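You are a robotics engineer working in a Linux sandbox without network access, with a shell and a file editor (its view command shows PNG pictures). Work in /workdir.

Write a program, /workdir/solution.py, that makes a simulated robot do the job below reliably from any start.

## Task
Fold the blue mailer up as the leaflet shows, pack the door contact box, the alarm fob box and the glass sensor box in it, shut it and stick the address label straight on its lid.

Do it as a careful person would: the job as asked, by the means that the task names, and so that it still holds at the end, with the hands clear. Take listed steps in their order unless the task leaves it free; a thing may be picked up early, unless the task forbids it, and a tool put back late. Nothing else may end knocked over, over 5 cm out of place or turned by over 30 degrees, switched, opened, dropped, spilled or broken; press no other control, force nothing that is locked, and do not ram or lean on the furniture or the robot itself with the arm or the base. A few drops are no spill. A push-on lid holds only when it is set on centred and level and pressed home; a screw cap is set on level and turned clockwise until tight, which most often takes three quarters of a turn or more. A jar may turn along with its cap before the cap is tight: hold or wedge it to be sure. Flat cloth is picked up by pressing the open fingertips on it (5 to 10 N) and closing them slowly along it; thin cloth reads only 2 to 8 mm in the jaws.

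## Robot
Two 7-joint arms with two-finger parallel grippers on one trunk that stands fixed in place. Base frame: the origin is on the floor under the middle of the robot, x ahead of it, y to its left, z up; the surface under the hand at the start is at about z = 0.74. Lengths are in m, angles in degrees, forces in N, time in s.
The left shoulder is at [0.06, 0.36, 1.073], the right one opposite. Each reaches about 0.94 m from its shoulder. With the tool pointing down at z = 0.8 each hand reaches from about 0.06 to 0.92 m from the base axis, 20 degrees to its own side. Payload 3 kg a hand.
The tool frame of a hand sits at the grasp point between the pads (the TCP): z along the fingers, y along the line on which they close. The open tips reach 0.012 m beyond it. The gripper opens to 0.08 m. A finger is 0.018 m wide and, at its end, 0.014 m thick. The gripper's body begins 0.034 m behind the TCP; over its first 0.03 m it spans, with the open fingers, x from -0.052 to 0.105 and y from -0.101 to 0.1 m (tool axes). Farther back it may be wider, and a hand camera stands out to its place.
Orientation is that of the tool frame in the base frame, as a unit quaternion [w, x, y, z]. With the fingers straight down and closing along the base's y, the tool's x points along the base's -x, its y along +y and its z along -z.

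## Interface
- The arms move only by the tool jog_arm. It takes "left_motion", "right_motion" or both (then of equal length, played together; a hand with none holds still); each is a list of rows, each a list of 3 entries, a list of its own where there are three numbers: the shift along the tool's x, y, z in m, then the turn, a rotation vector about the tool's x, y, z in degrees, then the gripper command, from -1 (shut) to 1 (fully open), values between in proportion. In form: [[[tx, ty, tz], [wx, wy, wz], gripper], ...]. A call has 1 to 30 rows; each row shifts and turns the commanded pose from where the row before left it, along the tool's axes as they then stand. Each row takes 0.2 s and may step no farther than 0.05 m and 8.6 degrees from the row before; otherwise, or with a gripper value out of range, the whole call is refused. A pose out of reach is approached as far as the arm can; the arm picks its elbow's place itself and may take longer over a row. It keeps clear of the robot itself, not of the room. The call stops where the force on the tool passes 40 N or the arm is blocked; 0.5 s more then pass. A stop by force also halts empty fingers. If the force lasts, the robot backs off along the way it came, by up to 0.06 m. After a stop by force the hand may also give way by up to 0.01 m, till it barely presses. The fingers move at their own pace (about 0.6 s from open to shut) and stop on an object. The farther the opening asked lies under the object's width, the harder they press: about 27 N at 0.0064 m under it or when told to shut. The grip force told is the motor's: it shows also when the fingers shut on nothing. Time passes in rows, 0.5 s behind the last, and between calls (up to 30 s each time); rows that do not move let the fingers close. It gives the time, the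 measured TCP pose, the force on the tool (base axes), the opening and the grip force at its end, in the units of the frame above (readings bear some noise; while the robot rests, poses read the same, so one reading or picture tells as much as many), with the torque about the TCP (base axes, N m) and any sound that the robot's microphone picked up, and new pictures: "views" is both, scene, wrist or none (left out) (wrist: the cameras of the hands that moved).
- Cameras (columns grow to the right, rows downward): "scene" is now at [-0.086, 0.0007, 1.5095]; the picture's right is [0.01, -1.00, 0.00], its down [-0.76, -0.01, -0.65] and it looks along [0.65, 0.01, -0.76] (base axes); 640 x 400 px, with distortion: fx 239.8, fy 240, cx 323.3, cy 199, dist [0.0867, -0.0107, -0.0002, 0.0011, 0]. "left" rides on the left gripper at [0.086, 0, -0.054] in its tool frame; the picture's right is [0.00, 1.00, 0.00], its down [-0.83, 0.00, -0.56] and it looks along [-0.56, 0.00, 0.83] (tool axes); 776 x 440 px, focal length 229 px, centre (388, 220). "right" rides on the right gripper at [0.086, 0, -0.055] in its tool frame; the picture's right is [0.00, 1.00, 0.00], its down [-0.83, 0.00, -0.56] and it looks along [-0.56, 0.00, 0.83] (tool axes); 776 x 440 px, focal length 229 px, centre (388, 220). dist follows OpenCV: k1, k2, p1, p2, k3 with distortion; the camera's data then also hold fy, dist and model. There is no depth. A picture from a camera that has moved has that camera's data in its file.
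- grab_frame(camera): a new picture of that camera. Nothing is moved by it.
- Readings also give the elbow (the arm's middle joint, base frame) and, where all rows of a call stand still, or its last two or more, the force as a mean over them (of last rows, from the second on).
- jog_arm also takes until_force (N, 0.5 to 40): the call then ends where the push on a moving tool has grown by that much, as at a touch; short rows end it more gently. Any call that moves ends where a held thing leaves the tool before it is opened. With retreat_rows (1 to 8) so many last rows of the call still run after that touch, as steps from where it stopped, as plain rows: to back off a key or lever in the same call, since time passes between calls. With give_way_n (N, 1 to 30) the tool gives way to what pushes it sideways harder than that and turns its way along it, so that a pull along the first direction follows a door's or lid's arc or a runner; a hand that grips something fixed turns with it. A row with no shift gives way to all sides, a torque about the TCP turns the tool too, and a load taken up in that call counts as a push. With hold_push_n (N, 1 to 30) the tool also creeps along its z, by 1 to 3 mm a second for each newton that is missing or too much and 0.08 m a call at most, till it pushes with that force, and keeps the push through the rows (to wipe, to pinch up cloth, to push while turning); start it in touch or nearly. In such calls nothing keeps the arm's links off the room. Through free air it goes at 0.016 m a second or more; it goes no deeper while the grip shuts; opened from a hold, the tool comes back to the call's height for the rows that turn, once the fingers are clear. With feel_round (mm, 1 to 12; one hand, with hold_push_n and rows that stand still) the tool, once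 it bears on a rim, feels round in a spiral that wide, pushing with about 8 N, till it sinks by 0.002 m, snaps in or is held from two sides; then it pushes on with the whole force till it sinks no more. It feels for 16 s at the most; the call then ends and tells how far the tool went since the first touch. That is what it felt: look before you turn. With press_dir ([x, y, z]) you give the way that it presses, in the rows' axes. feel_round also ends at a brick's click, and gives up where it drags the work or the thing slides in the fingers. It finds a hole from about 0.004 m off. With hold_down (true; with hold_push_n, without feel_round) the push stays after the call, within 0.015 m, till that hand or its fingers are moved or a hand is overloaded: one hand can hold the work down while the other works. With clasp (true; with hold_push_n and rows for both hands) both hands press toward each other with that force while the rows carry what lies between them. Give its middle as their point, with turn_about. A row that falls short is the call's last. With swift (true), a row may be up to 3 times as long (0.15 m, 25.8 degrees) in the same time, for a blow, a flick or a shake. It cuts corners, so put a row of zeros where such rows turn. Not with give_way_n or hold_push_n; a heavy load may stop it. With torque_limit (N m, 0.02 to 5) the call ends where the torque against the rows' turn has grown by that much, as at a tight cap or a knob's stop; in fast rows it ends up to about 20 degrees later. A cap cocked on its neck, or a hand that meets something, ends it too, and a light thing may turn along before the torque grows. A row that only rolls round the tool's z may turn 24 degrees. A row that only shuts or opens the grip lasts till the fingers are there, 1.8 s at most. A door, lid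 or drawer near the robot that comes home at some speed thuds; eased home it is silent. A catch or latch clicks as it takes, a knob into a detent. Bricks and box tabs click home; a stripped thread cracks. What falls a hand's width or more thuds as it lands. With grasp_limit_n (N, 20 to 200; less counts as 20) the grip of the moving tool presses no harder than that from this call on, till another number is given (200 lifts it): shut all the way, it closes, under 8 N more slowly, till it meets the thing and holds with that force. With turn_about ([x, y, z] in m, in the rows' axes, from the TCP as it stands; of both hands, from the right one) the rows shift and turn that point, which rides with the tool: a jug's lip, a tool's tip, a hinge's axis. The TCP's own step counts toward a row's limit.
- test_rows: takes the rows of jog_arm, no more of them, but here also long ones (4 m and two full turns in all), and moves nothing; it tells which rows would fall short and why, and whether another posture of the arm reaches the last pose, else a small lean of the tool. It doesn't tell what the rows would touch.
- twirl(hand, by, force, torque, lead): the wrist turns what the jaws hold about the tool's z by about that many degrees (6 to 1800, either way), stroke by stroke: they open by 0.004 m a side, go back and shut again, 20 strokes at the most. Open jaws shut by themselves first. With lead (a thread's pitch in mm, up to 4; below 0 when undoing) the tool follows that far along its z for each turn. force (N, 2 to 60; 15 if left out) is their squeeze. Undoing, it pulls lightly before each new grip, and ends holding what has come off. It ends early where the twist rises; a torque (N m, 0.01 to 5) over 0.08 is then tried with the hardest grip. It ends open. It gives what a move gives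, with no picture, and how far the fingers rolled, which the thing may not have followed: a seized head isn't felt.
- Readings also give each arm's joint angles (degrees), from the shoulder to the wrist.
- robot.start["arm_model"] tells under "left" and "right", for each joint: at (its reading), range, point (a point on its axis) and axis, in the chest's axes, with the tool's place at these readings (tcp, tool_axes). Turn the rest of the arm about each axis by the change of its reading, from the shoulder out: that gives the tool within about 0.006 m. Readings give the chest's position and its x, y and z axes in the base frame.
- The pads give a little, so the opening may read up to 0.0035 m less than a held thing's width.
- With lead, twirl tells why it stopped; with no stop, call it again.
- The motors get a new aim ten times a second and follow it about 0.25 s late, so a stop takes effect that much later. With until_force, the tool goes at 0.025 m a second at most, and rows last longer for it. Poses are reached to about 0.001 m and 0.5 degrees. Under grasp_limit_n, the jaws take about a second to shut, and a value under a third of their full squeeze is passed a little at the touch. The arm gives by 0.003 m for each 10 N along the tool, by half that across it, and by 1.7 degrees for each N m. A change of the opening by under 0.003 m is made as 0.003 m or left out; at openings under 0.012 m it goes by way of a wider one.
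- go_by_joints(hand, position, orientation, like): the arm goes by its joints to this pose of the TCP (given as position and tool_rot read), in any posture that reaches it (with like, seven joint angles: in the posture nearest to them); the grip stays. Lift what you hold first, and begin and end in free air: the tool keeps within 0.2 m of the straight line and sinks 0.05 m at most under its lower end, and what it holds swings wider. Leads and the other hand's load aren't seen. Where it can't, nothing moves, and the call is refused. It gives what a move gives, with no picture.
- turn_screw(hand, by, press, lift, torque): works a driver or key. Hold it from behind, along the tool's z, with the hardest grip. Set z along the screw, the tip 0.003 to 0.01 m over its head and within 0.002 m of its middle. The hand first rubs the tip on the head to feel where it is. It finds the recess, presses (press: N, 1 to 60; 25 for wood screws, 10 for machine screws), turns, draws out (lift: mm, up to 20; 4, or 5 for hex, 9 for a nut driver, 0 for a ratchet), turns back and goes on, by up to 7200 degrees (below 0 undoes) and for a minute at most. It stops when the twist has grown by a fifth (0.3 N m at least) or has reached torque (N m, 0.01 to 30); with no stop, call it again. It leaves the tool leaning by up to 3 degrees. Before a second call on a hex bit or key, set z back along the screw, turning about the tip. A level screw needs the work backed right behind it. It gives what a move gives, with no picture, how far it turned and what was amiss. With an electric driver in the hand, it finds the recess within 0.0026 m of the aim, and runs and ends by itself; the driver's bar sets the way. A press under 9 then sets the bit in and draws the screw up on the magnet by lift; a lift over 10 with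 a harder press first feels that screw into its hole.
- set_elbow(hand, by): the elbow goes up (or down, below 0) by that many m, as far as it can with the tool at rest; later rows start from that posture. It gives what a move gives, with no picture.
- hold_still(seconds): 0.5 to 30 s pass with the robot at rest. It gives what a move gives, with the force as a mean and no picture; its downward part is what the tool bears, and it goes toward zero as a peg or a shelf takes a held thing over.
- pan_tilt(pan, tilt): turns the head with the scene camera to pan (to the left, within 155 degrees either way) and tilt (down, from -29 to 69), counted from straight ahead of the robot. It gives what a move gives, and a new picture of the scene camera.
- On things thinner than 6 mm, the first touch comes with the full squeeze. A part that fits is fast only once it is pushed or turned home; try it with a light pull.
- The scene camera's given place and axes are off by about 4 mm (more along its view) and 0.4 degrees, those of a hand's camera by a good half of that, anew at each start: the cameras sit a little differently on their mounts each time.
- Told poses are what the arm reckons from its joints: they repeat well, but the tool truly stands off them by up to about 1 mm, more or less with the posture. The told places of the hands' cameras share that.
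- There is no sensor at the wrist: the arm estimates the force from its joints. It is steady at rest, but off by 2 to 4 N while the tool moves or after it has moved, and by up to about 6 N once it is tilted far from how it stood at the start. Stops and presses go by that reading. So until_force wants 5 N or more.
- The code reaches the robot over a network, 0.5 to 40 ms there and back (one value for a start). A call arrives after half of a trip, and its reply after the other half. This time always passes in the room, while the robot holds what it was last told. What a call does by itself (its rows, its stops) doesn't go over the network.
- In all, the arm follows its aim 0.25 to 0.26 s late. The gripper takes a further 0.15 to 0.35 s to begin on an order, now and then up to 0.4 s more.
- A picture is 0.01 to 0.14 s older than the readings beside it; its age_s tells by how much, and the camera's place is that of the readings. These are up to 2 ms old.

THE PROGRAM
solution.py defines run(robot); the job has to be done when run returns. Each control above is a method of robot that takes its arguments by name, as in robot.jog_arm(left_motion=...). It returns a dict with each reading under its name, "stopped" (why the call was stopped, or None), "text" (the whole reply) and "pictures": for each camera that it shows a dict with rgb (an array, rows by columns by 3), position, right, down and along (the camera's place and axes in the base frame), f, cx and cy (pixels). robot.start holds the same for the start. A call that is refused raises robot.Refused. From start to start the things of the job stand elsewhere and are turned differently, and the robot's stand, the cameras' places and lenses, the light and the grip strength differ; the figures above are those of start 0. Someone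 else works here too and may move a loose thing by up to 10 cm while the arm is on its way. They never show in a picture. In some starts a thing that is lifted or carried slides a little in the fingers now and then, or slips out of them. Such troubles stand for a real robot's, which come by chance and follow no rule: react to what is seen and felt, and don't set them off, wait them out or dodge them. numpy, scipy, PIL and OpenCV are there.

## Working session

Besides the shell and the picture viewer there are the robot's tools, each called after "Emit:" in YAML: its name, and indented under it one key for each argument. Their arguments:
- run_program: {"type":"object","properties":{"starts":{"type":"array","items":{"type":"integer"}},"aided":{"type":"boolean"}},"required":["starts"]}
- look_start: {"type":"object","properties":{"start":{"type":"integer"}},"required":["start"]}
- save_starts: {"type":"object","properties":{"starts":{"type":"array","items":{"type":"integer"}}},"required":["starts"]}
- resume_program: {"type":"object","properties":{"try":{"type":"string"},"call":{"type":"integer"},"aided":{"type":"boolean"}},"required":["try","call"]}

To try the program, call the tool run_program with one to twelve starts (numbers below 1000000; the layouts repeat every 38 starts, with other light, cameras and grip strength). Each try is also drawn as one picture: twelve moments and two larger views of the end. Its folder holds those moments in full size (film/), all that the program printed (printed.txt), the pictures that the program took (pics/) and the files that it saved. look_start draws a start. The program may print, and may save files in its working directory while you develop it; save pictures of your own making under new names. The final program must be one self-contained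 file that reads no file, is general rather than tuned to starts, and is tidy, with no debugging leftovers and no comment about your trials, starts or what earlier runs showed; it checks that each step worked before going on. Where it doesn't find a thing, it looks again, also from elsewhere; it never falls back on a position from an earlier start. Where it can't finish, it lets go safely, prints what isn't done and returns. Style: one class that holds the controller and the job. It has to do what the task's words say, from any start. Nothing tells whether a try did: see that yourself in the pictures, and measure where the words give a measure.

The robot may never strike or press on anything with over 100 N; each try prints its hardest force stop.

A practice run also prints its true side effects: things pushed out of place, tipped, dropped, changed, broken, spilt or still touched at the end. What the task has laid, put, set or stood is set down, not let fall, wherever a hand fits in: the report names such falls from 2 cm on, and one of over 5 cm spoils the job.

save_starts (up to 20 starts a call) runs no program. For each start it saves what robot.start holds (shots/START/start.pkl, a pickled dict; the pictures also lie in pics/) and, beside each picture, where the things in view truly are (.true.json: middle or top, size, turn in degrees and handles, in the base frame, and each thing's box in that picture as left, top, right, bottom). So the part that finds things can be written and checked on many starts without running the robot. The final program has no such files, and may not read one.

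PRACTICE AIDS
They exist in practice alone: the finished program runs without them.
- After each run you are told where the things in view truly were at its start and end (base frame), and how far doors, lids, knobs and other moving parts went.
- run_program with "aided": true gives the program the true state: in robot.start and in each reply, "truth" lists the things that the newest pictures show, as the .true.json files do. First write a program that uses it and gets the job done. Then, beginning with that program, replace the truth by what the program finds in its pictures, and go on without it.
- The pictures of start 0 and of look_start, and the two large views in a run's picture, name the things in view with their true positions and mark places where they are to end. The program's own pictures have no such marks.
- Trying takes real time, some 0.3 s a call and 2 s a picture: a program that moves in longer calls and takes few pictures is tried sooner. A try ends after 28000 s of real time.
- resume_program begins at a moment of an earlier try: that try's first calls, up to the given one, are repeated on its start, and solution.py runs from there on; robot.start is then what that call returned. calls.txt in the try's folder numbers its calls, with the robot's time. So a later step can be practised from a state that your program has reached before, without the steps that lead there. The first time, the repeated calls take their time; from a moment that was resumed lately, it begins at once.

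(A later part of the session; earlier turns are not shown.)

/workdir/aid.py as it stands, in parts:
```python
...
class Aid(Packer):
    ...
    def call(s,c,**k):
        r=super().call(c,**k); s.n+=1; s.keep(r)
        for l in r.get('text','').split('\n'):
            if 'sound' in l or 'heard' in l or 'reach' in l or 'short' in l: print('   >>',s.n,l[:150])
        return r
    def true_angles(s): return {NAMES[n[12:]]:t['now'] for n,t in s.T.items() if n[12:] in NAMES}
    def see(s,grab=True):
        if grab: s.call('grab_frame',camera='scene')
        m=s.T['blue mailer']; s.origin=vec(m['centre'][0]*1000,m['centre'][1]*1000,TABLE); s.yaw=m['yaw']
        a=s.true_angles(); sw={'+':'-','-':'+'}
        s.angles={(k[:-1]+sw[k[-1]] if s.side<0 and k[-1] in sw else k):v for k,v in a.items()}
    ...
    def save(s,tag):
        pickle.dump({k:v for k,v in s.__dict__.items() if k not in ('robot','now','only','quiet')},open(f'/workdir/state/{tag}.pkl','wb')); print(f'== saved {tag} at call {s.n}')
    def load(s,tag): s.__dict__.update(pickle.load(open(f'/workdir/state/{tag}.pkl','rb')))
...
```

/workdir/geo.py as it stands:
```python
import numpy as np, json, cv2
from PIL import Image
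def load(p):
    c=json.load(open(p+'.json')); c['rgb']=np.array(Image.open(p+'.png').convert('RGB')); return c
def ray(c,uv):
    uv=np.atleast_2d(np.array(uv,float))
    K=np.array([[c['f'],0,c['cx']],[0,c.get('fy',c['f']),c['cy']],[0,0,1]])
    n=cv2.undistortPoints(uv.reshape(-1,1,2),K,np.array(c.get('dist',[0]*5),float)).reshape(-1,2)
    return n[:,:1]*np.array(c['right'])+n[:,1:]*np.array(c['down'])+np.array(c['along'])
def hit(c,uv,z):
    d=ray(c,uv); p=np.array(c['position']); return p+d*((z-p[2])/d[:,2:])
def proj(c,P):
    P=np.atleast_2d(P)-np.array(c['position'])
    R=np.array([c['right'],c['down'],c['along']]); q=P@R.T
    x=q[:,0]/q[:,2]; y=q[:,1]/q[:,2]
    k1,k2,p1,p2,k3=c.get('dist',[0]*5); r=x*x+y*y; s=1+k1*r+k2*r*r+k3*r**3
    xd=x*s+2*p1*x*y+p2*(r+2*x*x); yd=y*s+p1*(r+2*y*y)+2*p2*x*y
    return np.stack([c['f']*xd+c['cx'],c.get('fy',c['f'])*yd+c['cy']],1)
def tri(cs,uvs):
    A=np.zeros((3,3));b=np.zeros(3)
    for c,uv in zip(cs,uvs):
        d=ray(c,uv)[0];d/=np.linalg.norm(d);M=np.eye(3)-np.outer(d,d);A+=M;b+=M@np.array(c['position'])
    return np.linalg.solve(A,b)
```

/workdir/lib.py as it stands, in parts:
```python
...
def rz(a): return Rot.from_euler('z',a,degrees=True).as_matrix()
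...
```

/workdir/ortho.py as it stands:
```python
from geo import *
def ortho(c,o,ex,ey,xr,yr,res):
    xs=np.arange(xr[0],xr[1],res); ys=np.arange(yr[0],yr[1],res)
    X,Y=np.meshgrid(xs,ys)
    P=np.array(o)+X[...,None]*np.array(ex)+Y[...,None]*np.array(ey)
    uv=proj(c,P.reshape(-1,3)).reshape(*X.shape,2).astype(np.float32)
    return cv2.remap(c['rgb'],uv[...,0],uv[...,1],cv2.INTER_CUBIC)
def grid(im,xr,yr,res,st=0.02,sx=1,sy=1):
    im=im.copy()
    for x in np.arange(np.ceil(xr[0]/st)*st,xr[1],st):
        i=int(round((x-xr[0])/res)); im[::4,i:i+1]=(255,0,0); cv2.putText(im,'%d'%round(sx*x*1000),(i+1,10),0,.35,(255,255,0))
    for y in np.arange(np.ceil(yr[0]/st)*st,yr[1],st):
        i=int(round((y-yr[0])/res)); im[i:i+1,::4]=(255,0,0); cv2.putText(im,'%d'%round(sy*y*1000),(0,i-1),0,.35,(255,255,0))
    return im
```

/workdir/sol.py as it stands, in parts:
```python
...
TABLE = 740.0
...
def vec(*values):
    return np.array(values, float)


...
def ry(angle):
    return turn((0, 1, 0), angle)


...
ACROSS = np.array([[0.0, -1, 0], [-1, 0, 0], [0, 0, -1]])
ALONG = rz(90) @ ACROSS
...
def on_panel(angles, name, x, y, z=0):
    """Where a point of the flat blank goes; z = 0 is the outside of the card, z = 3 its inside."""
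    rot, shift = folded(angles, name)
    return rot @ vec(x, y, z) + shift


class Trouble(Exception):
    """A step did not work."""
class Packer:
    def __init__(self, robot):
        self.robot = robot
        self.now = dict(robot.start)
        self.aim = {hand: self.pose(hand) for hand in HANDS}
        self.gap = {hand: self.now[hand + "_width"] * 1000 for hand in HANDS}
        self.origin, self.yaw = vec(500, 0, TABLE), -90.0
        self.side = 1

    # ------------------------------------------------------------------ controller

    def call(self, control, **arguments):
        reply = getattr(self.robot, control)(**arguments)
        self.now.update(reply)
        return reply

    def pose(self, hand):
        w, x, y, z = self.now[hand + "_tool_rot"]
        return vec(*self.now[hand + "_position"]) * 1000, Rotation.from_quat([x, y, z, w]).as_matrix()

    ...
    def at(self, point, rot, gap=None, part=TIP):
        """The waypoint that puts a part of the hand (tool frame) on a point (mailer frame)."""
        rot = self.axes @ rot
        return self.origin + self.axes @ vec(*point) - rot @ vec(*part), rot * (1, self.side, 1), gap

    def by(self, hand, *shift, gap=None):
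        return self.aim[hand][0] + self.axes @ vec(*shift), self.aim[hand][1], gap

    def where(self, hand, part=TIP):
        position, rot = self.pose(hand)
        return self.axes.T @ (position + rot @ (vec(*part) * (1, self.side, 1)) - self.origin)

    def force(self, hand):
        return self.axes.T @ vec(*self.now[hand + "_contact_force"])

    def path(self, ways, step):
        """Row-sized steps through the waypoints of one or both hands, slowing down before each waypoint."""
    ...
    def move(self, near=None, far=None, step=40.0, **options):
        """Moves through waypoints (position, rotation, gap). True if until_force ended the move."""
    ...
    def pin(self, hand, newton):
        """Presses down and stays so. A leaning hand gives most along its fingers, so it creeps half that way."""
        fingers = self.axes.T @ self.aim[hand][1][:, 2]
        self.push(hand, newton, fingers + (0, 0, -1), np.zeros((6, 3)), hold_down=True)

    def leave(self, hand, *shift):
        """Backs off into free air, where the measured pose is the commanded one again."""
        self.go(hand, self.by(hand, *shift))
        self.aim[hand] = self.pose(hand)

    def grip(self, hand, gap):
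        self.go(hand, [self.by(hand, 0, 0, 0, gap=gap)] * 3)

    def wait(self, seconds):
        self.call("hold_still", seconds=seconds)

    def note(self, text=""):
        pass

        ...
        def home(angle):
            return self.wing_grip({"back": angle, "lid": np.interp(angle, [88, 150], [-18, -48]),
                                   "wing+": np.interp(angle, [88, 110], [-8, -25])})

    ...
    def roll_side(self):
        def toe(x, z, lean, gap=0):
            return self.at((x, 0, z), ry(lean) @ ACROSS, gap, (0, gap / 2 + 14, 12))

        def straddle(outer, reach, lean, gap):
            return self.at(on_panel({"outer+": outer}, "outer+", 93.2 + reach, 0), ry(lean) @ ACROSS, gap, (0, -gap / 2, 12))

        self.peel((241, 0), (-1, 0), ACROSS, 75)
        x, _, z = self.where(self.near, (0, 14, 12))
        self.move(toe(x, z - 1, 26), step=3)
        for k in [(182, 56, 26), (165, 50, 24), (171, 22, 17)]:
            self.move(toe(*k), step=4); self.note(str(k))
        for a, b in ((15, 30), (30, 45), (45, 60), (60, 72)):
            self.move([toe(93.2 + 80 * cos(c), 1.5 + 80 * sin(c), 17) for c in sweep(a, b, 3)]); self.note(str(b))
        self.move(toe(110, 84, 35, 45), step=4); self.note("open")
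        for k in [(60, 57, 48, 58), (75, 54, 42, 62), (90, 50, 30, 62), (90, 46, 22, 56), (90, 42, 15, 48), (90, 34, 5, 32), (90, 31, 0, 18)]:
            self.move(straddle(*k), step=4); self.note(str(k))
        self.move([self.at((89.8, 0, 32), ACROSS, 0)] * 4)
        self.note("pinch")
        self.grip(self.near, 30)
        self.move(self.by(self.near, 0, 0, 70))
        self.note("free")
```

```bash
cd /workdir && ls runs/045*/pics && python3 - <<'E'
from ortho import *
import glob
fs=sorted(glob.glob('runs/045*/pics/*left.png'))
o=np.array([.4915,.030,.743]); ex=np.array([0,1,0]); ey=np.array([1,0,0])
c=load(fs[0][:-4]); xr,yr=(.215,.265),(-.065,-.005); a=grid(ortho(c,o,ex,ey,xr,yr,.0001),xr,yr,.0001,.005)
c=load(fs[1][:-4]); xr=(.065,.115); b=grid(ortho(c,o,ex,ey,xr,yr,.0001),xr,yr,.0001,.005)
Image.fromarray(np.hstack([a,b])).save('m0.png')
E
```

```text
128_scene.json
128_scene.png
131_left.json
131_left.png
133_left.json
133_left.png
134_scene.json
134_scene.png
```

View /workdir/m0.png

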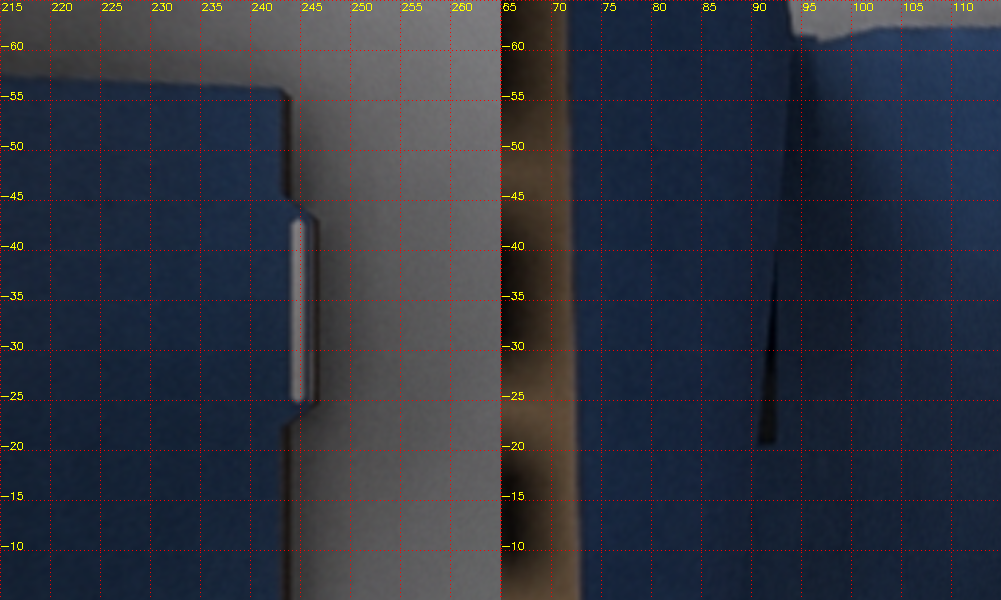

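```bash
cd /workdir && cat > solution.py <<'E'
import sys; sys.path.insert(0,'/workdir')
from aid import *
@main
def run(b):
    b.side=-1; b.see(False); print(b.origin,b.yaw)
    CAM=(86,0,-54)
    b.move([b.at((100,-30,140),ALONG,40,CAM),b.at((100,-30,76),ALONG,40,CAM)]); b.call('grab_frame',camera=b.near)
    b.move([b.at((70,-30,76),ALONG,40,CAM)]); b.call('grab_frame',camera=b.near)
    b.move([b.at((150,-30,76),ALONG,40,CAM)]); b.call('grab_frame',camera=b.near)
    b.move([b.at((200,-30,76),ALONG,40,CAM)]); b.call('grab_frame',camera=b.near)
E
```

```text
(no output)
```

Emit:
run_program:
  starts: [37]
  aided: true

```text
start 37: the program ran to its end; ended at 4 s after 3 calls; force stops 0; side effects: none; picture: runs/046_start37/film.png
truly, at the start (base frame, m): blue mailer middle [0.575, -0.014, 0.741], turned -118.0 degrees; door contact box middle [0.558, 0.391, 0.753], turned 24.0 degrees; blue mailer inside top [0.578, -0.016, 0.743], turned -118.0 degrees; alarm fob box middle [0.522, 0.46, 0.752], turned 27.0 degrees; glass sensor box middle [0.487, 0.53, 0.753], turned 30.0 degrees; address label middle [0.544, -0.32, 0.815], turned -125.0 degrees; yellow pick tray middle [0.522, 0.46, 0.746], turned 27.0 degrees; blue mailer right outer wall middle [0.514, -0.128, 0.741], turned to -0.0 degrees (shut 90.0, open 0.0); blue mailer right wall top middle [0.496, -0.162, 0.741], turned to 0.0 degrees (shut 90.0, open 0.0); blue mailer right front ear middle [0.438, -0.073, 0.741], turned to -0.0 degrees (shut 90.0, open 0.0); blue mailer right inner wall middle [0.478, -0.196, 0.741], turned to 0.0 degrees (shut 90.0, open 0.0); blue mailer right back ear middle [0.602, -0.161, 0.741], turned to 0.0 degrees (shut 90.0, open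 0.0); blue mailer front wall middle [0.492, 0.03, 0.741], turned to 0.0 degrees (shut 90.0, open 0.0); blue mailer back wall middle [0.658, -0.059, 0.741], turned to -0.0 degrees (shut 90.0, open 0.0); blue mailer right lid wing middle [0.689, -0.198, 0.741], turned to 0.0 degrees (shut 90.0, open 0.0); blue mailer left front ear middle [0.547, 0.132, 0.741], turned to -0.0 degrees (shut 90.0, open 0.0)
truly, at the end (base frame, m): blue mailer middle [0.575, -0.014, 0.741], turned -118.0 degrees; door contact box middle [0.558, 0.391, 0.753], turned 24.0 degrees; blue mailer inside top [0.578, -0.016, 0.743], turned -118.0 degrees; alarm fob box middle [0.522, 0.46, 0.752], turned 27.0 degrees; glass sensor box middle [0.487, 0.53, 0.753], turned 30.0 degrees; address label middle [0.544, -0.32, 0.815], turned -125.0 degrees; blue mailer front wall middle [0.492, 0.03, 0.741], turned to 0.0 degrees (shut 90.0, open 0.0); blue mailer left front ear middle [0.547, 0.132, 0.741], turned to -0.0 degrees (shut 90.0, open 0.0); blue mailer left outer wall middle [0.635, 0.1, 0.741], turned to -0.0 degrees (shut 90.0, open 0.0); blue mailer left wall top middle [0.654, 0.134, 0.741], turned to 0.0 degrees (shut 90.0, open 0.0); blue mailer back wall middle [0.658, -0.059, 0.741], turned to -0.0 degrees (shut 90.0, open 0.0); blue mailer left back ear middle [0.712, 0.045, 0.741], turned to 0.0 degrees (shut 90.0, open 0.0); blue mailer right front ear middle [0.438, -0.073, 0.741], turned to -0.0 degrees (shut 90.0, open 0.0); blue mailer left inner wall middle [0.672, 0.168, 0.741], turned to 0.0 degrees (shut 90.0, open 0.0); blue mailer right outer wall middle [0.514, -0.128, 0.741], turned to -0.0 degrees (shut 90.0, open 0.0); blue mailer right back ear middle [0.602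, -0.161, 0.741], turned to 0.0 degrees (shut 90.0, open 0.0)
truly, parts that move: blue mailer right outer wall turns from 90 (shut) to 0 (open) degrees: -0 at the start, -0 to -0 on the way, -0 at the end; blue mailer right wall top turns from 90 (shut) to 0 (open) degrees: 0 at the start, 0 to 0 on the way, 0 at the end; blue mailer right front ear turns from 90 (shut) to 0 (open) degrees: -0 at the start, -0 to -0 on the way, -0 at the end; blue mailer right inner wall turns from 90 (shut) to 0 (open) degrees: 0 at the start, 0 to 0 on the way, 0 at the end; blue mailer right back ear turns from 90 (shut) to 0 (open) degrees: 0 at the start, 0 to 0 on the way, 0 at the end; blue mailer front wall turns from 90 (shut) to 0 (open) degrees: 0 at the start, 0 to 0 on the way, 0 at the end; blue mailer back wall turns from 90 (shut) to 0 (open) degrees: -0 at the start, -0 to -0 on the way, -0 at the end; blue mailer right lid wing turns from 90 (shut) to 0 (open) degrees: 0 at the start, 0 to 0 on the way, 0 at the end
[575. -14. 740.] -118.0
   >> 1 left hand out of reach, approached as far as the arm can: row 14 (row 14: the arm would meet the other arm; short by 0.016 m and 5.0 degrees)
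TROUBLE a hand fell short of its aim [50, 7, 208]
at c1 [] M[0 0 1]+0/0 l[45.1 -53.1 96.9] f[3 -1 0] w42 r[-93.5 -19.4 306.9] f[0 0 -1] w80
   ~ HANDS -6 wrist/body l[16,26,16,121,-12,36,-64] r[45,-2,-14,123,-1,59,31]
```

```bash
cd /workdir && python3 - <<'E'
from ortho import *
from lib import rz
import glob
fs=sorted(glob.glob('runs/046*/pics/*left.png'))[-4:]
print(fs)
o=np.array([.575,-.014,.743]); M=rz(-118); ex=-M[:,0]; ey=M[:,1]
T=[]
for f,x0 in zip(fs,(.075,.075,.075,.150)):
    c=load(f[:-4]); xr,yr=(x0,x0+.03),(-.066,-.012); im=ortho(c,o,ex,ey,xr,yr,.0001); T.append(grid(np.clip(im*2.2,0,255).astype('uint8'),xr,yr,.0001,.005))
Image.fromarray(np.hstack(T)).save('m0.png')
E
```

```text
['runs/046_start37/pics/000_left.png', 'runs/046_start37/pics/002_left.png']
```

View /workdir/m0.png

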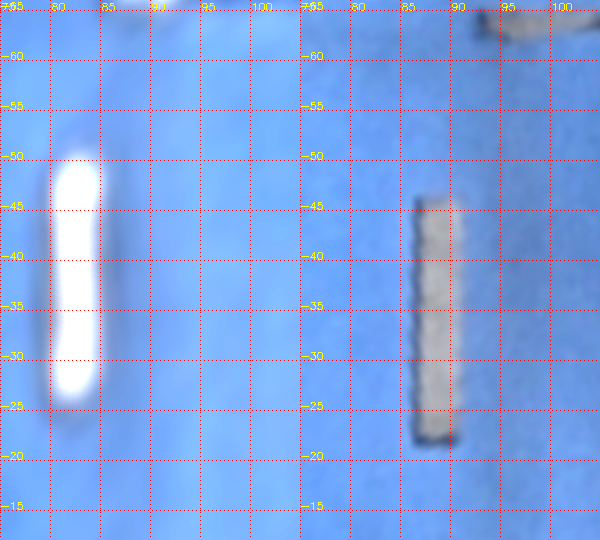

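```bash
cd /workdir && cat > solution.py <<'E'
import sys; sys.path.insert(0,'/workdir')
from aid import *
@main
def run(b):
    b.load('up1'); b.n=115; b.only='Lo Lt Li'
    def say(t):
        a=b.true_angles(); o,p,i=a['outer-'],a['top-'],a['inner-']
        print(t,o,p,i,'FB',a['front'],a['back'],'foot',np.round(on_panel({'outer+':o,'top+':p,'inner+':i},'inner+',241,0,1.5),1)[::2],np.round(b.where(b.near),1),np.round(b.force(b.near)),b.now['left_width'],b.now['left_grip_force'])
    b.aim[b.near]=b.pose(b.near); b.gap[b.near]=18; b.aim[b.far]=b.pose(b.far)
    b.gap[b.near]=8
    b.move([b.at((89.8,0,34),ACROSS,8)]*5); say('loose')
    b.move([b.at((89.8,0,19.5),ACROSS,8)]*3,step=2); say('press')
    b.grip(b.near,14); say('14')
    b.grip(b.near,24); say('24')
    for z in (19,18,17,16,15,14):
        if b.force(b.near)[2]>35.5: break
        hit=b.move([b.at((89.8,0,z),ACROSS,24)]*3); say(str(z))
    b.wait(3); say('wait')
    b.move([b.at((89.8,0,33),ACROSS,24)]*3); say('relief')
    b.grip(b.near,60); say('60')
    b.move(b.by(b.near,0,0,10),step=3); say('up')
E
```

```text
(no output)
```

Emit:
resume_program:
  try: "040_start37"
  call: 115
  aided: true

```text
start 37: the program ran to its end; ended at 298 s after 10 calls; force stops 1, the hardest at 42 N; side effects: post box right inner is still touched; post box left side is still touched; post box left inner is still touched; post box left roll is still touched; picture: runs/047_start37/film.png
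truly, at the start (base frame, m): blue mailer middle [0.575, -0.014, 0.741], turned -118.0 degrees; door contact box middle [0.558, 0.391, 0.753], turned 24.0 degrees; blue mailer inside top [0.578, -0.016, 0.743], turned -118.0 degrees; alarm fob box middle [0.522, 0.46, 0.752], turned 27.0 degrees; glass sensor box middle [0.487, 0.53, 0.753], turned 30.0 degrees; address label middle [0.544, -0.32, 0.815], turned -125.0 degrees; yellow pick tray middle [0.522, 0.46, 0.746], turned 27.0 degrees; blue mailer right outer wall middle [0.514, -0.128, 0.741], turned to -0.0 degrees (shut 90.0, open 0.0); blue mailer right wall top middle [0.496, -0.162, 0.741], turned to 0.0 degrees (shut 90.0, open 0.0); blue mailer right front ear middle [0.438, -0.073, 0.741], turned to -0.0 degrees (shut 90.0, open 0.0); blue mailer right inner wall middle [0.478, -0.196, 0.741], turned to 0.0 degrees (shut 90.0, open 0.0); blue mailer right back ear middle [0.602, -0.161, 0.741], turned to 0.0 degrees (shut 90.0, open 0.0); blue mailer front wall middle [0.492, 0.03, 0.741], turned to 0.0 degrees (shut 90.0, open 0.0); blue mailer back wall middle [0.658, -0.059, 0.741], turned to -0.0 degrees (shut 90.0, open 0.0); blue mailer right lid wing middle [0.689, -0.198, 0.741], turned to 0.0 degrees (shut 90.0, open 0.0); blue mailer left front ear middle [0.547, 0.132, 0.741], turned to -0.0 degrees (shut 90.0, open 0.0)
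truly, at the end (base frame, m): blue mailer middle [0.492, 0.035, 0.741], turned -90.0 degrees; door contact box middle [0.558, 0.391, 0.753], turned 24.0 degrees; blue mailer inside top [0.496, 0.035, 0.743], turned -90.0 degrees; alarm fob box middle [0.522, 0.46, 0.752], turned 27.0 degrees; glass sensor box middle [0.487, 0.53, 0.753], turned 30.0 degrees; address label middle [0.544, -0.32, 0.815], turned -125.0 degrees; blue mailer left inner wall middle [0.492, 0.112, 0.782], turned to 92.8 degrees (shut 90.0, open 0.0); blue mailer left outer wall middle [0.492, 0.129, 0.777], turned to 88.9 degrees (shut 90.0, open 0.0); blue mailer right inner wall middle [0.492, -0.171, 0.741], turned to 0.0 degrees (shut 90.0, open 0.0); blue mailer left wall top middle [0.492, 0.126, 0.814], turned to 68.8 degrees (shut 90.0, open 0.0); blue mailer left front ear middle [0.457, 0.125, 0.778], turned to 89.4 degrees (shut 90.0, open 0.0); blue mailer right wall top middle [0.492, -0.133, 0.742], turned to -0.0 degrees (shut 90.0, open 0.0); blue mailer right outer wall middle [0.492, -0.094, 0.742], turned to 0.0 degrees (shut 90.0, open 0.0); blue mailer back wall middle [0.556, 0.035, 0.777], turned to 82.8 degrees (shut 90.0, open 0.0); blue mailer front wall middle [0.43, 0.035, 0.777], turned to 85.7 degrees (shut 90.0, open 0.0); blue mailer right front ear middle [0.425, -0.081, 0.775], turned to -12.1 degrees (shut 90.0, open 0.0)
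truly, parts that move: blue mailer right outer wall turns from 90 (shut) to 0 (open) degrees: -0 at the start, -2.7 to -0 on the way, 0 at the end; blue mailer right wall top turns from 90 (shut) to 0 (open) degrees: 0 at the start, -0.1 to 0.8 on the way, -0 at the end; blue mailer right front ear turns from 90 (shut) to 0 (open) degrees: -0 at the start, -12.1 to -0 on the way, -12.1 at the end; blue mailer right inner wall turns from 90 (shut) to 0 (open) degrees: 0 at the start, 0 to 1.3 on the way, 0 at the end; blue mailer right back ear turns from 90 (shut) to 0 (open) degrees: 0 at the start, 0 to 0 on the way, 0 at the end; blue mailer front wall turns from 90 (shut) to 0 (open) degrees: 0 at the start, 0 to 85.9 on the way, 85.7 at the end; blue mailer back wall turns from 90 (shut) to 0 (open) degrees: -0 at the start, -0 to 83.1 on the way, 82.8 at the end; blue mailer right lid wing turns from 90 (shut) to 0 (open) degrees: 0 at the start, 0 to 0 on the way, 0 at the end
loose 90.4 59.0 120.5 FB 85.9 81.6 foot [86.7  6.2] [89.6 -0.9 31.8] [-6.  1. -0.] 0.0092 7.1
press 90.2 62.9 116.9 FB 85.9 81.9 foot [86.9  5.8] [89.5 -0.1 30.4] [ 2. -9. 35.] 0.0092 7.3
14 90.1 58.8 117.2 FB 85.9 82.0 foot [82.5  6.4] [89.1 -0.1 30.9] [-2.  1. -0.] 0.0143 0.6
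24 89.9 57.1 112.6 FB 85.8 82.0 foot [75.   7.6] [89.3 -0.2 31. ] [-1.  1.  2.] 0.0243 0.5
19 90.1 68.4 100.4 FB 85.8 82.2 foot [73.3  6.5] [87.8 -0.2 29.9] [-3. -7. 31.] 0.0243 0.0
18 90.1 74.9 93.8 FB 85.8 82.6 foot [72.9  5.8] [87.3 -0.2 29.2] [-3. -8. 33.] 0.0243 0.4
17 90.0 78.8 89.8 FB 85.8 83.1 foot [72.7  5.4] [87.3 -0.1 28.8] [-2. -9. 34.] 0.0243 0.4
TROUBLE stopped in row 2 (left hand): the force on the tool passed its limit at 42 N (the readings are from after the stop); the commanded pose is now the measured one [50, 17, 208]
at c123 [Lo89 Lt69 Li93] M[5 0 1]+0/0 l[88.1 1.4 30] f[1 -1 6] w25 r[-223.7 -2.6 5] f[1 1 2] w50
   ~ l.body/Lo 2, l.body/Lt -0, l.body/Li -0, l.tip+/Lo -0, l.tip+/Lf 3, l.tip+/Lb 2, l.tip-/Li -0, r.tip+/tab 3, r.tip+/Ri 0, r.tip-/tab 3, r.tip-/Ri 1 l[66,30,-32,134,41,24,0] r[40,27,-16,139,-9,20,-55]
```

```bash
cd /workdir && python3 - <<'E'
s=open('aid.py').read()
s=s.replace("""            if 'sound' in l or 'heard' in l or 'reach' in l or 'short' in l: print('   >>',s.n,l[:150])""","""            if not l.startswith(('clock','left_','right_','chest','head','left joints','right joints','truth','picture')) and l.strip() and 'as much as was asked' not in l: print('   >>',s.n,l[:130])""")
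open('aid.py','w').write(s)
E
cat > solution.py <<'E'
import sys; sys.path.insert(0,'/workdir')
from aid import *
@main
def run(b):
    b.load('up1'); b.n=115; b.only='Lo Lt Li'
    def say(t):
        a=b.true_angles(); o,p,i=a['outer-'],a['top-'],a['inner-']
        print(t,o,p,i,'B',a['back'],'foot',np.round(on_panel({'outer+':o,'top+':p,'inner+':i},'inner+',241,0,1.5),1)[::2],np.round(b.where(b.near),1),np.round(b.force(b.near)),round(b.now['left_width']*1000,1),b.now['left_grip_force'])
    def press(x,gap,lim=33.5):
        z=22
        while b.force(b.near)[2]<lim and z>12:
            b.move([b.at((x,0,z),ACROSS,gap)]*3,step=2); say(z); z-=1
    b.aim[b.near]=b.pose(b.near); b.gap[b.near]=18; b.aim[b.far]=b.pose(b.far)
    b.move([b.at((89.8,0,33),ACROSS,8)]*5); say('loose')
    b.move([b.at((82,0,33),ACROSS,27)]*4); say('27')
    press(82,27)
    b.wait(2); say('wait')
    b.move([b.at((82,0,31),ACROSS,27)]*2); say('relief')
    b.move([b.at((89.8,0,31),ACROSS,8.5)]*6,step=2); say('shut')
    press(89.8,8.5)
    b.wait(2); say('wait')
    b.move([b.at((89.8,0,31),ACROSS,8.5)]*3); say('relief')
    b.grip(b.near,24); say('24')
    b.grip(b.near,60); say('60')
E
```

```text
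(no output)
```

Emit:
resume_program:
  try: "040_start37"
  call: 115
  aided: true

```text
start 37: the program ran to its end; ended at 315 s after 19 calls; force stops 0; side effects: post box right inner is still touched; picture: runs/048_start37/film.png
truly, at the start (base frame, m): blue mailer middle [0.575, -0.014, 0.741], turned -118.0 degrees; door contact box middle [0.558, 0.391, 0.753], turned 24.0 degrees; blue mailer inside top [0.578, -0.016, 0.743], turned -118.0 degrees; alarm fob box middle [0.522, 0.46, 0.752], turned 27.0 degrees; glass sensor box middle [0.487, 0.53, 0.753], turned 30.0 degrees; address label middle [0.544, -0.32, 0.815], turned -125.0 degrees; yellow pick tray middle [0.522, 0.46, 0.746], turned 27.0 degrees; blue mailer right outer wall middle [0.514, -0.128, 0.741], turned to -0.0 degrees (shut 90.0, open 0.0); blue mailer right wall top middle [0.496, -0.162, 0.741], turned to 0.0 degrees (shut 90.0, open 0.0); blue mailer right front ear middle [0.438, -0.073, 0.741], turned to -0.0 degrees (shut 90.0, open 0.0); blue mailer right inner wall middle [0.478, -0.196, 0.741], turned to 0.0 degrees (shut 90.0, open 0.0); blue mailer right back ear middle [0.602, -0.161, 0.741], turned to 0.0 degrees (shut 90.0, open 0.0); blue mailer front wall middle [0.492, 0.03, 0.741], turned to 0.0 degrees (shut 90.0, open 0.0); blue mailer back wall middle [0.658, -0.059, 0.741], turned to -0.0 degrees (shut 90.0, open 0.0); blue mailer right lid wing middle [0.689, -0.198, 0.741], turned to 0.0 degrees (shut 90.0, open 0.0); blue mailer left front ear middle [0.547, 0.132, 0.741], turned to -0.0 degrees (shut 90.0, open 0.0)
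truly, at the end (base frame, m): blue mailer middle [0.491, 0.029, 0.742], turned -89.0 degrees; door contact box middle [0.558, 0.391, 0.753], turned 24.0 degrees; blue mailer inside top [0.495, 0.029, 0.743], turned -89.0 degrees; glass sensor box middle [0.487, 0.53, 0.753], turned 30.0 degrees; address label middle [0.544, -0.32, 0.815], turned -125.0 degrees; blue mailer left outer wall middle [0.49, 0.123, 0.777], turned to 89.6 degrees (shut 90.0, open 0.0); blue mailer left inner wall middle [0.49, 0.116, 0.779], turned to 98.0 degrees (shut 90.0, open 0.0); blue mailer right inner wall middle [0.493, -0.177, 0.741], turned to 0.2 degrees (shut 90.0, open 0.0); blue mailer left wall top middle [0.49, 0.12, 0.813], turned to 81.4 degrees (shut 90.0, open 0.0); blue mailer left front ear middle [0.456, 0.119, 0.777], turned to 89.5 degrees (shut 90.0, open 0.0); blue mailer right wall top middle [0.493, -0.139, 0.741], turned to -0.0 degrees (shut 90.0, open 0.0); blue mailer right outer wall middle [0.492, -0.1, 0.742], turned to -0.2 degrees (shut 90.0, open 0.0); blue mailer back wall middle [0.551, 0.03, 0.777], turned to 87.5 degrees (shut 90.0, open 0.0); blue mailer front wall middle [0.43, 0.029, 0.777], turned to 87.6 degrees (shut 90.0, open 0.0); blue mailer right front ear middle [0.426, -0.087, 0.776], turned to -12.1 degrees (shut 90.0, open 0.0); blue mailer right back ear middle [0.558, -0.086, 0.776], turned to -12.6 degrees (shut 90.0, open 0.0)
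truly, parts that move: blue mailer right outer wall turns from 90 (shut) to 0 (open) degrees: -0 at the start, -2.6 to -0 on the way, -0.2 at the end; blue mailer right wall top turns from 90 (shut) to 0 (open) degrees: 0 at the start, -0.1 to 0.7 on the way, -0 at the end; blue mailer right front ear turns from 90 (shut) to 0 (open) degrees: -0 at the start, -12.1 to -0 on the way, -12.1 at the end; blue mailer right inner wall turns from 90 (shut) to 0 (open) degrees: 0 at the start, 0 to 1.2 on the way, 0.2 at the end; blue mailer right back ear turns from 90 (shut) to 0 (open) degrees: 0 at the start, -12.6 to 0 on the way, -12.6 at the end; blue mailer front wall turns from 90 (shut) to 0 (open) degrees: 0 at the start, 0 to 87.6 on the way, 87.6 at the end; blue mailer back wall turns from 90 (shut) to 0 (open) degrees: -0 at the start, -0 to 87.5 on the way, 87.5 at the end; blue mailer right lid wing turns from 90 (shut) to 0 (open) degrees: 0 at the start, 0 to 0 on the way, 0 at the end
loose 90.4 58.0 121.5 B 81.6 foot [86.8  6.3] [89.4 -0.9 31. ] [-6.  1.  0.] 8.9 15.0
27 89.7 46.0 114.7 B 81.6 foot [65.3 11.5] [83.5 -0.4 32. ] [1. 2. 3.] 27.0 0.1
22 90.2 63.7 96.1 B 81.9 foot [62.9  9.9] [81.2 -0.3 30.4] [ 2. -5. 26.] 27.0 0.2
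21 90.2 68.2 91.5 B 82.3 foot [62.6  9.5] [80.9 -0.2 30. ] [ 2. -6. 29.] 27.0 0.2
20 90.3 73.1 86.3 B 82.6 foot [62.1  9. ] [80.5 -0.2 29.4] [ 1. -5. 28.] 27.0 0.1
19 90.2 80.2 79.2 B 83.1 foot [61.9  8.2] [80.1 -0.1 28.6] [-0. -6. 30.] 27.0 0.1
18 90.1 86.6 73.3 B 83.6 foot [62.4  7.3] [80.2 -0.1 27.8] [ 1. -7. 34.] 27.3 1.2
wait 90.0 90.0 71.1 B 84.2 foot [63.8  6.5] [80.4 -0.1 27.4] [ 1. -5. 29.] 27.0 0.1
relief 88.7 76.3 84.8 B 84.2 foot [64.1  8.7] [82.6 -0.6 29.3] [-1.  1.  1.] 27.0 0.7
shut 90.0 68.7 111.3 B 83.2 foot [86.9  5.2] [89.3 -1.1 29.9] [-4.  1.  1.] 9.2 12.4
22 89.7 78.0 102.3 B 83.2 foot [86.9  4.1] [89.4 -0.7 28.8] [ 1. -5. 23.] 9.5 13.6
   >> 127 heard: click, click
21 89.7 80.1 100.1 B 83.3 foot [86.8  3.9] [89.4 -0.6 28.6] [ 2. -6. 26.] 9.5 13.5
20 89.7 80.5 99.8 B 86.6 foot [86.9  3.9] [89.4 -0.5 28.6] [ 2. -7. 29.] 9.5 12.9
19 89.7 80.8 99.5 B 86.9 foot [86.9  3.8] [89.4 -0.3 28.5] [ 2. -7. 32.] 9.5 13.6
18 89.7 81.3 99.0 B 87.0 foot [86.9  3.8] [89.4 -0.2 28.5] [ 0. -8. 34.] 9.5 13.6
wait 89.7 82.3 98.1 B 87.0 foot [87.   3.6] [89.7  0.3 28.6] [ 0. -7. 33.] 9.5 13.0
relief 89.7 82.4 97.9 B 87.0 foot [86.8  3.6] [89.8 -0.9 28.7] [-3.  1. -0.] 9.5 13.1
24 89.6 81.4 98.0 B 87.4 foot [85.8  3.8] [89.9 -1.4 28.9] [ 2. -0. -0.] 23.5 0.0
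60 89.6 81.4 98.0 B 87.5 foot [85.8  3.8] [89.9 -1.5 28.7] [ 2. -0. -0.] 59.4 0.1
```

```bash
cd /workdir && python3 - <<'E'
s=open('sol.py').read()
i=s.index('        self.move([self.at((89.8, 0, 32), ACROSS, 0)] * 4)')
s=s[:i]+'''        self.latch()

    def latch(self):
        """Straddling the rolled wall, creases its top with the palm, then squeezes it and presses the tabs home."""
        def press(x, gap):
            for z in range(23, 12, -1):
                self.move([self.at((x, 0, z), ACROSS, gap)] * 3, step=2)
                if self.clicks >= clicks + 2 or np.linalg.norm(self.force(self.near)) > 33.5:
                    break
            self.wait(2)
            self.note("press")
            self.move([self.at((x, 0, 31), ACROSS, gap)] * 2)

        clicks = self.clicks
        self.move([self.at((89.8, 0, 33), ACROSS, 8)] * 5)
        for _ in range(3):
            self.move([self.at((82, 0, 33), ACROSS, 27)] * 4)
            press(82, 27)
            self.move([self.at((89.8, 0, 31), ACROSS, 8.5)] * 6, step=2)
            press(89.8, 8.5)
            if self.clicks > clicks:
                return
        raise Trouble("the tabs do not click into their slots")

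    def drag(self, x, y):
        """Carries the mailer to another place by the side wall that the near hand straddles."""
        self.leave(self.far, 0, 0, 30)
        self.move(far=self.by(self.far, 0, -20, 120))
        self.move([self.at((89.8, 0, 30), ACROSS, 0)] * 3)
        self.move(self.by(self.near, 0, 0, 2))
        self.origin = vec(x, y, TABLE)
        self.move([self.at((89.8, 0, z), ACROSS) for z in (32, 30)], step=12)
        self.let_go_of_wall()

    def let_go_of_wall(self):
        self.grip(self.near, 30)
        self.move(self.at((89.8, 0, 100), ACROSS))
        self.note("free")

    def pin_wall(self):
        """The far hand pins the top of its finished side wall."""
        rot = ry(-10) @ rz(-90) @ ACROSS
        self.move(far=[self.at((-91, -18, 110), rot, 44), self.at((-91, -18, 80), rot)])
        self.move(far=self.at((-91, -18, 75), rot), step=1.5)
        self.pin(self.far, 28)
'''
s=s.replace('''        self.side = 1

''','''        self.side = 1
        self.clicks = 0

''')
s=s.replace('''        self.now.update(reply)
''','''        self.now.update(reply)
        self.clicks += sum(line.count("click") for line in reply["text"].splitlines() if line.startswith("heard"))
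''')
open('sol.py','w').write(s)
E
grep -n "ry(12)" sol.py; python3 -c "
from sol import *
print(ry(12)@rz(-90)@ACROSS); print(ry(-15)@rz(-90)@ACROSS)"
cat > solution.py <<'E'
import sys; sys.path.insert(0,'/workdir')
from aid import *
@main
def run(b):
    b.load('up1'); b.only='F B Lo Lt Li Lf Lb'; b.clicks=0
    n=b.note; b.note=lambda t='',c=False: n(t,c) if t in('press','free','at') else None
    b.roll_side(); b.see(); b.drag(490,140); b.note=n; del b.note
    b.side=1; b.see(); b.only='F B Lo Lt Li Rf Rb'; b.note('seen',True); b.pin_wall(); b.note('pin',True); b.see(); b.save('pin2')
E
```

```text
312:        rot = ry(12) @ rz(-90) @ ACROSS
[[-9.78147601e-01 -2.17192398e-16 -2.07911691e-01]
 [-2.22044605e-16  1.00000000e+00  0.00000000e+00]
 [ 2.07911691e-01  4.61656692e-17 -9.78147601e-01]]
[[-9.65925826e-01 -2.14478618e-16  2.58819045e-01]
 [-2.22044605e-16  1.00000000e+00  0.00000000e+00]
 [-2.58819045e-01 -5.74693726e-17 -9.65925826e-01]]
```

Emit:
resume_program:
  try: "038_start37"
  call: 94
  aided: true

```text
start 37: the program ran to its end; ended at 290 s after 26 calls; force stops 1, the hardest at 40 N; side effects: post box right inner is still touched; post box left inner is still touched; post box left roll is still touched; picture: runs/049_start37/film.png
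truly, at the start (base frame, m): blue mailer middle [0.575, -0.014, 0.741], turned -118.0 degrees; door contact box middle [0.558, 0.391, 0.753], turned 24.0 degrees; blue mailer inside top [0.578, -0.016, 0.743], turned -118.0 degrees; alarm fob box middle [0.522, 0.46, 0.752], turned 27.0 degrees; glass sensor box middle [0.487, 0.53, 0.753], turned 30.0 degrees; address label middle [0.544, -0.32, 0.815], turned -125.0 degrees; yellow pick tray middle [0.522, 0.46, 0.746], turned 27.0 degrees; blue mailer right outer wall middle [0.514, -0.128, 0.741], turned to -0.0 degrees (shut 90.0, open 0.0); blue mailer right wall top middle [0.496, -0.162, 0.741], turned to 0.0 degrees (shut 90.0, open 0.0); blue mailer right front ear middle [0.438, -0.073, 0.741], turned to -0.0 degrees (shut 90.0, open 0.0); blue mailer right inner wall middle [0.478, -0.196, 0.741], turned to 0.0 degrees (shut 90.0, open 0.0); blue mailer right back ear middle [0.602, -0.161, 0.741], turned to 0.0 degrees (shut 90.0, open 0.0); blue mailer front wall middle [0.492, 0.03, 0.741], turned to 0.0 degrees (shut 90.0, open 0.0); blue mailer back wall middle [0.658, -0.059, 0.741], turned to -0.0 degrees (shut 90.0, open 0.0); blue mailer right lid wing middle [0.689, -0.198, 0.741], turned to 0.0 degrees (shut 90.0, open 0.0); blue mailer left front ear middle [0.547, 0.132, 0.741], turned to -0.0 degrees (shut 90.0, open 0.0)
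truly, at the end (base frame, m): blue mailer middle [0.491, 0.029, 0.741], turned -90.0 degrees; door contact box middle [0.558, 0.391, 0.753], turned 24.0 degrees; blue mailer inside top [0.495, 0.029, 0.743], turned -90.0 degrees; glass sensor box middle [0.487, 0.53, 0.753], turned 30.0 degrees; address label middle [0.544, -0.32, 0.815], turned -125.0 degrees; blue mailer left inner wall middle [0.491, 0.105, 0.783], turned to 98.3 degrees (shut 90.0, open 0.0); blue mailer left outer wall middle [0.491, 0.123, 0.777], turned to 89.4 degrees (shut 90.0, open 0.0); blue mailer right inner wall middle [0.492, -0.177, 0.741], turned to 0.1 degrees (shut 90.0, open 0.0); blue mailer left wall top middle [0.491, 0.12, 0.814], turned to 62.3 degrees (shut 90.0, open 0.0); blue mailer left front ear middle [0.456, 0.119, 0.778], turned to 89.6 degrees (shut 90.0, open 0.0); blue mailer right wall top middle [0.492, -0.139, 0.742], turned to -0.1 degrees (shut 90.0, open 0.0); blue mailer right outer wall middle [0.492, -0.1, 0.742], turned to 0.0 degrees (shut 90.0, open 0.0); blue mailer front wall middle [0.43, 0.029, 0.777], turned to 85.7 degrees (shut 90.0, open 0.0); blue mailer back wall middle [0.555, 0.029, 0.777], turned to 81.8 degrees (shut 90.0, open 0.0); blue mailer right front ear middle [0.425, -0.087, 0.775], turned to -12.1 degrees (shut 90.0, open 0.0); blue mailer right back ear middle [0.561, -0.086, 0.774], turned to -12.6 degrees (shut 90.0, open 0.0)
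truly, parts that move: blue mailer right outer wall turns from 90 (shut) to 0 (open) degrees: -0 at the start, -1.5 to 0.1 on the way, 0 at the end; blue mailer right wall top turns from 90 (shut) to 0 (open) degrees: 0 at the start, -0.2 to 0.4 on the way, -0.1 at the end; blue mailer right front ear turns from 90 (shut) to 0 (open) degrees: -0 at the start, -12.2 to -0 on the way, -12.1 at the end; blue mailer right inner wall turns from 90 (shut) to 0 (open) degrees: 0 at the start, 0 to 0.7 on the way, 0.1 at the end; blue mailer right back ear turns from 90 (shut) to 0 (open) degrees: 0 at the start, -12.6 to 0 on the way, -12.6 at the end; blue mailer front wall turns from 90 (shut) to 0 (open) degrees: 0 at the start, 0 to 85.9 on the way, 85.7 at the end; blue mailer back wall turns from 90 (shut) to 0 (open) degrees: -0 at the start, -0 to 81.8 on the way, 81.8 at the end; blue mailer right lid wing turns from 90 (shut) to 0 (open) degrees: 0 at the start, 0 to 0 on the way, 0 at the end
   >> 118 stops so far: 1, the hardest at 40 N
   >> 118 stopped in row 7 (left hand): the force on the tool passed its limit at 40 N (the readings are from after the stop); the commanded
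TROUBLE stopped in row 7 (left hand): the force on the tool passed its limit at 40 N (the readings are from after the stop); the commanded pose is now the measured one [50, 7, 417, 434, 423, 210]
at c118 [F86 B82 Lo89 Lt62 Li98 Lf90 Lb90] M[-1 -1 1]+0/0 l[82.3 -0.4 30.3] f[1 0 4] w27 r[-224.6 -3.2 5.1] f[0 -1 3] w50
   ~ l.body/Lo 3, l.body/Lt -0, l.body/Li -0, l.tip+/Lo 1, l.tip-/Li -0, r.tip+/tab 3, r.tip+/Ri 1, r.tip-/tab 3, r.tip-/Ri 1 l[69,31,-34,134,39,25,3] r[40,27,-16,139,-9,20,-55]
   >> 119 taken
   >> 120 taken
```

```bash
cd /workdir && python3 - <<'E'
s=open('sol.py').read()
s=s.replace('''            for z in range(23, 12, -1):
                self.move([self.at((x, 0, z), ACROSS, gap)] * 3, step=2)
''','''            for z in range(25, 12, -1):
                self.move([self.at((x, 0, z), ACROSS, gap)] * 2, step=0.6)
                self.note("z")
''')
open('sol.py','w').write(s)
s=open('aid.py').read()
s=s.replace("and 'as much as was asked' not in l","and 'as much as was asked' not in l and l!='taken'")
open('aid.py','w').write(s)
E
sed -i "s/t in('press',/t in('z','press',/; s/b.only='F B Lo Lt Li Lf Lb'/b.only='Lt Li'/" solution.py
```

```text
(no output)
```

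Emit:
resume_program:
  try: "038_start37"
  call: 94
  aided: true

```text
start 37: the program ran to its end; ended at 337 s after 54 calls; force stops 0; side effects: post box left roll is still touched; picture: runs/050_start37/film.png
truly, at the start (base frame, m): blue mailer middle [0.575, -0.014, 0.741], turned -118.0 degrees; door contact box middle [0.558, 0.391, 0.753], turned 24.0 degrees; blue mailer inside top [0.578, -0.016, 0.743], turned -118.0 degrees; alarm fob box middle [0.522, 0.46, 0.752], turned 27.0 degrees; glass sensor box middle [0.487, 0.53, 0.753], turned 30.0 degrees; address label middle [0.544, -0.32, 0.815], turned -125.0 degrees; yellow pick tray middle [0.522, 0.46, 0.746], turned 27.0 degrees; blue mailer right outer wall middle [0.514, -0.128, 0.741], turned to -0.0 degrees (shut 90.0, open 0.0); blue mailer right wall top middle [0.496, -0.162, 0.741], turned to 0.0 degrees (shut 90.0, open 0.0); blue mailer right front ear middle [0.438, -0.073, 0.741], turned to -0.0 degrees (shut 90.0, open 0.0); blue mailer right inner wall middle [0.478, -0.196, 0.741], turned to 0.0 degrees (shut 90.0, open 0.0); blue mailer right back ear middle [0.602, -0.161, 0.741], turned to 0.0 degrees (shut 90.0, open 0.0); blue mailer front wall middle [0.492, 0.03, 0.741], turned to 0.0 degrees (shut 90.0, open 0.0); blue mailer back wall middle [0.658, -0.059, 0.741], turned to -0.0 degrees (shut 90.0, open 0.0); blue mailer right lid wing middle [0.689, -0.198, 0.741], turned to 0.0 degrees (shut 90.0, open 0.0); blue mailer left front ear middle [0.547, 0.132, 0.741], turned to -0.0 degrees (shut 90.0, open 0.0)
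truly, at the end (base frame, m): blue mailer middle [0.49, 0.139, 0.741], turned -90.0 degrees; door contact box middle [0.558, 0.391, 0.753], turned 24.0 degrees; blue mailer inside top [0.494, 0.139, 0.743], turned -90.0 degrees; alarm fob box middle [0.522, 0.46, 0.752], turned 27.0 degrees; glass sensor box middle [0.487, 0.53, 0.753], turned 30.0 degrees; address label middle [0.544, -0.32, 0.815], turned -125.0 degrees; blue mailer left wall top middle [0.489, 0.229, 0.813], turned to 80.6 degrees (shut 90.0, open 0.0); blue mailer left inner wall middle [0.489, 0.226, 0.779], turned to 99.7 degrees (shut 90.0, open 0.0); blue mailer left outer wall middle [0.489, 0.232, 0.777], turned to 90.3 degrees (shut 90.0, open 0.0); blue mailer left front ear middle [0.456, 0.229, 0.777], turned to 90.0 degrees (shut 90.0, open 0.0); blue mailer left back ear middle [0.523, 0.229, 0.777], turned to 90.0 degrees (shut 90.0, open 0.0); blue mailer left lid wing middle [0.573, 0.248, 0.866], turned to -4.2 degrees (shut 90.0, open 0.0); blue mailer front wall middle [0.429, 0.139, 0.777], turned to 88.0 degrees (shut 90.0, open 0.0); blue mailer back wall middle [0.55, 0.139, 0.777], turned to 87.8 degrees (shut 90.0, open 0.0); blue mailer lid middle [0.572, 0.139, 0.866], turned to -18.8 degrees (shut 90.0, open 0.0); blue mailer tuck flap middle [0.604, 0.14, 0.949], turned to 0.1 degrees (shut 90.0, open 0.0)
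truly, parts that move: blue mailer right outer wall turns from 90 (shut) to 0 (open) degrees: -0 at the start, -1.5 to 0.1 on the way, -0.2 at the end; blue mailer right wall top turns from 90 (shut) to 0 (open) degrees: 0 at the start, -0.2 to 0.4 on the way, 0.1 at the end; blue mailer right front ear turns from 90 (shut) to 0 (open) degrees: -0 at the start, -12.2 to -0 on the way, -12.1 at the end; blue mailer right inner wall turns from 90 (shut) to 0 (open) degrees: 0 at the start, 0 to 0.7 on the way, 0.3 at the end; blue mailer right back ear turns from 90 (shut) to 0 (open) degrees: 0 at the start, -12.6 to 0 on the way, -12.6 at the end; blue mailer front wall turns from 90 (shut) to 0 (open) degrees: 0 at the start, 0 to 88 on the way, 88 at the end; blue mailer back wall turns from 90 (shut) to 0 (open) degrees: -0 at the start, -0 to 87.8 on the way, 87.8 at the end; blue mailer right lid wing turns from 90 (shut) to 0 (open) degrees: 0 at the start, 0 to 0 on the way, 0 at the end
z c118 [Lt69 Li90] M[-1 -1 2]+0/0 l[80.5 -0.6 29.7] f[1 -2 16] w28 r[-224.5 -3.9 4.7] f[-2 0 19] w50
z c119 [Lt72 Li90] M[-2 0 1]+0/0 l[82.1 -0.2 29.5] f[3 -4 21] w27
z c120 [Lt74 Li88] M[-2 0 1]+0/0 l[81.9 -0.2 29.4] f[2 -3 20] w27
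z c121 [Lt76 Li85] M[-2 0 1]+0/0 l[81.7 -0.2 29.1] f[3 -4 22] w27
z c122 [Lt79 Li83] M[-2 0 1]+0/0 l[81.3 -0.4 28.7] f[1 -4 24] w27
z c123 [Lt82 Li80] M[-2 0 1]+0/0 l[81.2 -0.3 28.4] f[2 -4 27] w27
z c124 [Lt86 Li76] M[-2 0 1]+0/0 l[81 -0.2 27.7] f[2 -5 27] w27
z c125 [Lt88 Li73] M[-2 0 1]+0/0 l[80.9 -0.1 27.3] f[3 -8 30] w27
z c126 [Lt89 Li72] M[-2 0 1]+0/0 l[80.9 -0.1 27.3] f[3 -6 33] w27
press c127 [Lt90 Li71] M[-2 0 1]+0/0 l[81 -0.1 27.2] f[3 -6 33] w27
z c130 [Lt72 Li108] M[-2 0 2]+0/0 l[88.3 -1.1 29.6] f[1 -2 18] w10 r[-224.5 -3.8 4.7] f[-3 -2 20] w50
z c131 [Lt75 Li106] M[-2 0 2]+0/0 l[88.5 -0.7 29.4] f[1 -3 21] w10
z c132 [Lt78 Li102] M[-2 0 2]+0/0 l[88.6 -0.7 29] f[1 -4 21] w10
   >> 133 heard: click, click
z c133 [Lt80 Li100] M[-2 0 2]+0/0 l[88.7 -0.6 28.8] f[1 -4 24] w10
press c134 [Lt80 Li100] M[-2 0 2]+0/0 l[88.7 -0.4 28.8] f[1 -4 23] w10
free c143 [Lt79 Li100] M[-1 -1 1]+0/0 l[89.1 -0.1 98.7] f[1 -1 0] w30 r[-334.5 -24.2 146.2] f[0 0 -2] w50
seen c144 [F88 B88 Rf-12? Rb-13? Lo90 Lt79 Li100] M[0 0 1]+0/0 r[333.5 -23.2 146.2] f[0 0 -2] w50 l[-90.1 0.9 98.7] f[-1 -1 0] w30
   ~  l[71,14,-50,146,24,27,-1] r[43,2,-18,145,-16,40,-52]
pin c147 [F88 B88 Rf-12? Rb-13? Lo90 Lt81 Li100] M[0 1 1]+0/0 r[333.7 -23 146.6] f[0 -1 -2] w50 l[-88.9 -17.4 74.6] f[-1 -5 26] w43
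   ~ l.body/L -2, l.body/Lw -2, l.tip+/Lo -0, l.tip+/Lt -0, l.tip+/Li -0, l.tip-/Lo -0, l.tip-/Lt -0, l.tip-/Li -0, l.tip-/Lf 3 l[50,13,-30,149,45,23,-111] r[43,2,-18,145,-16,40,-52]
== saved pin2 at call 148
```

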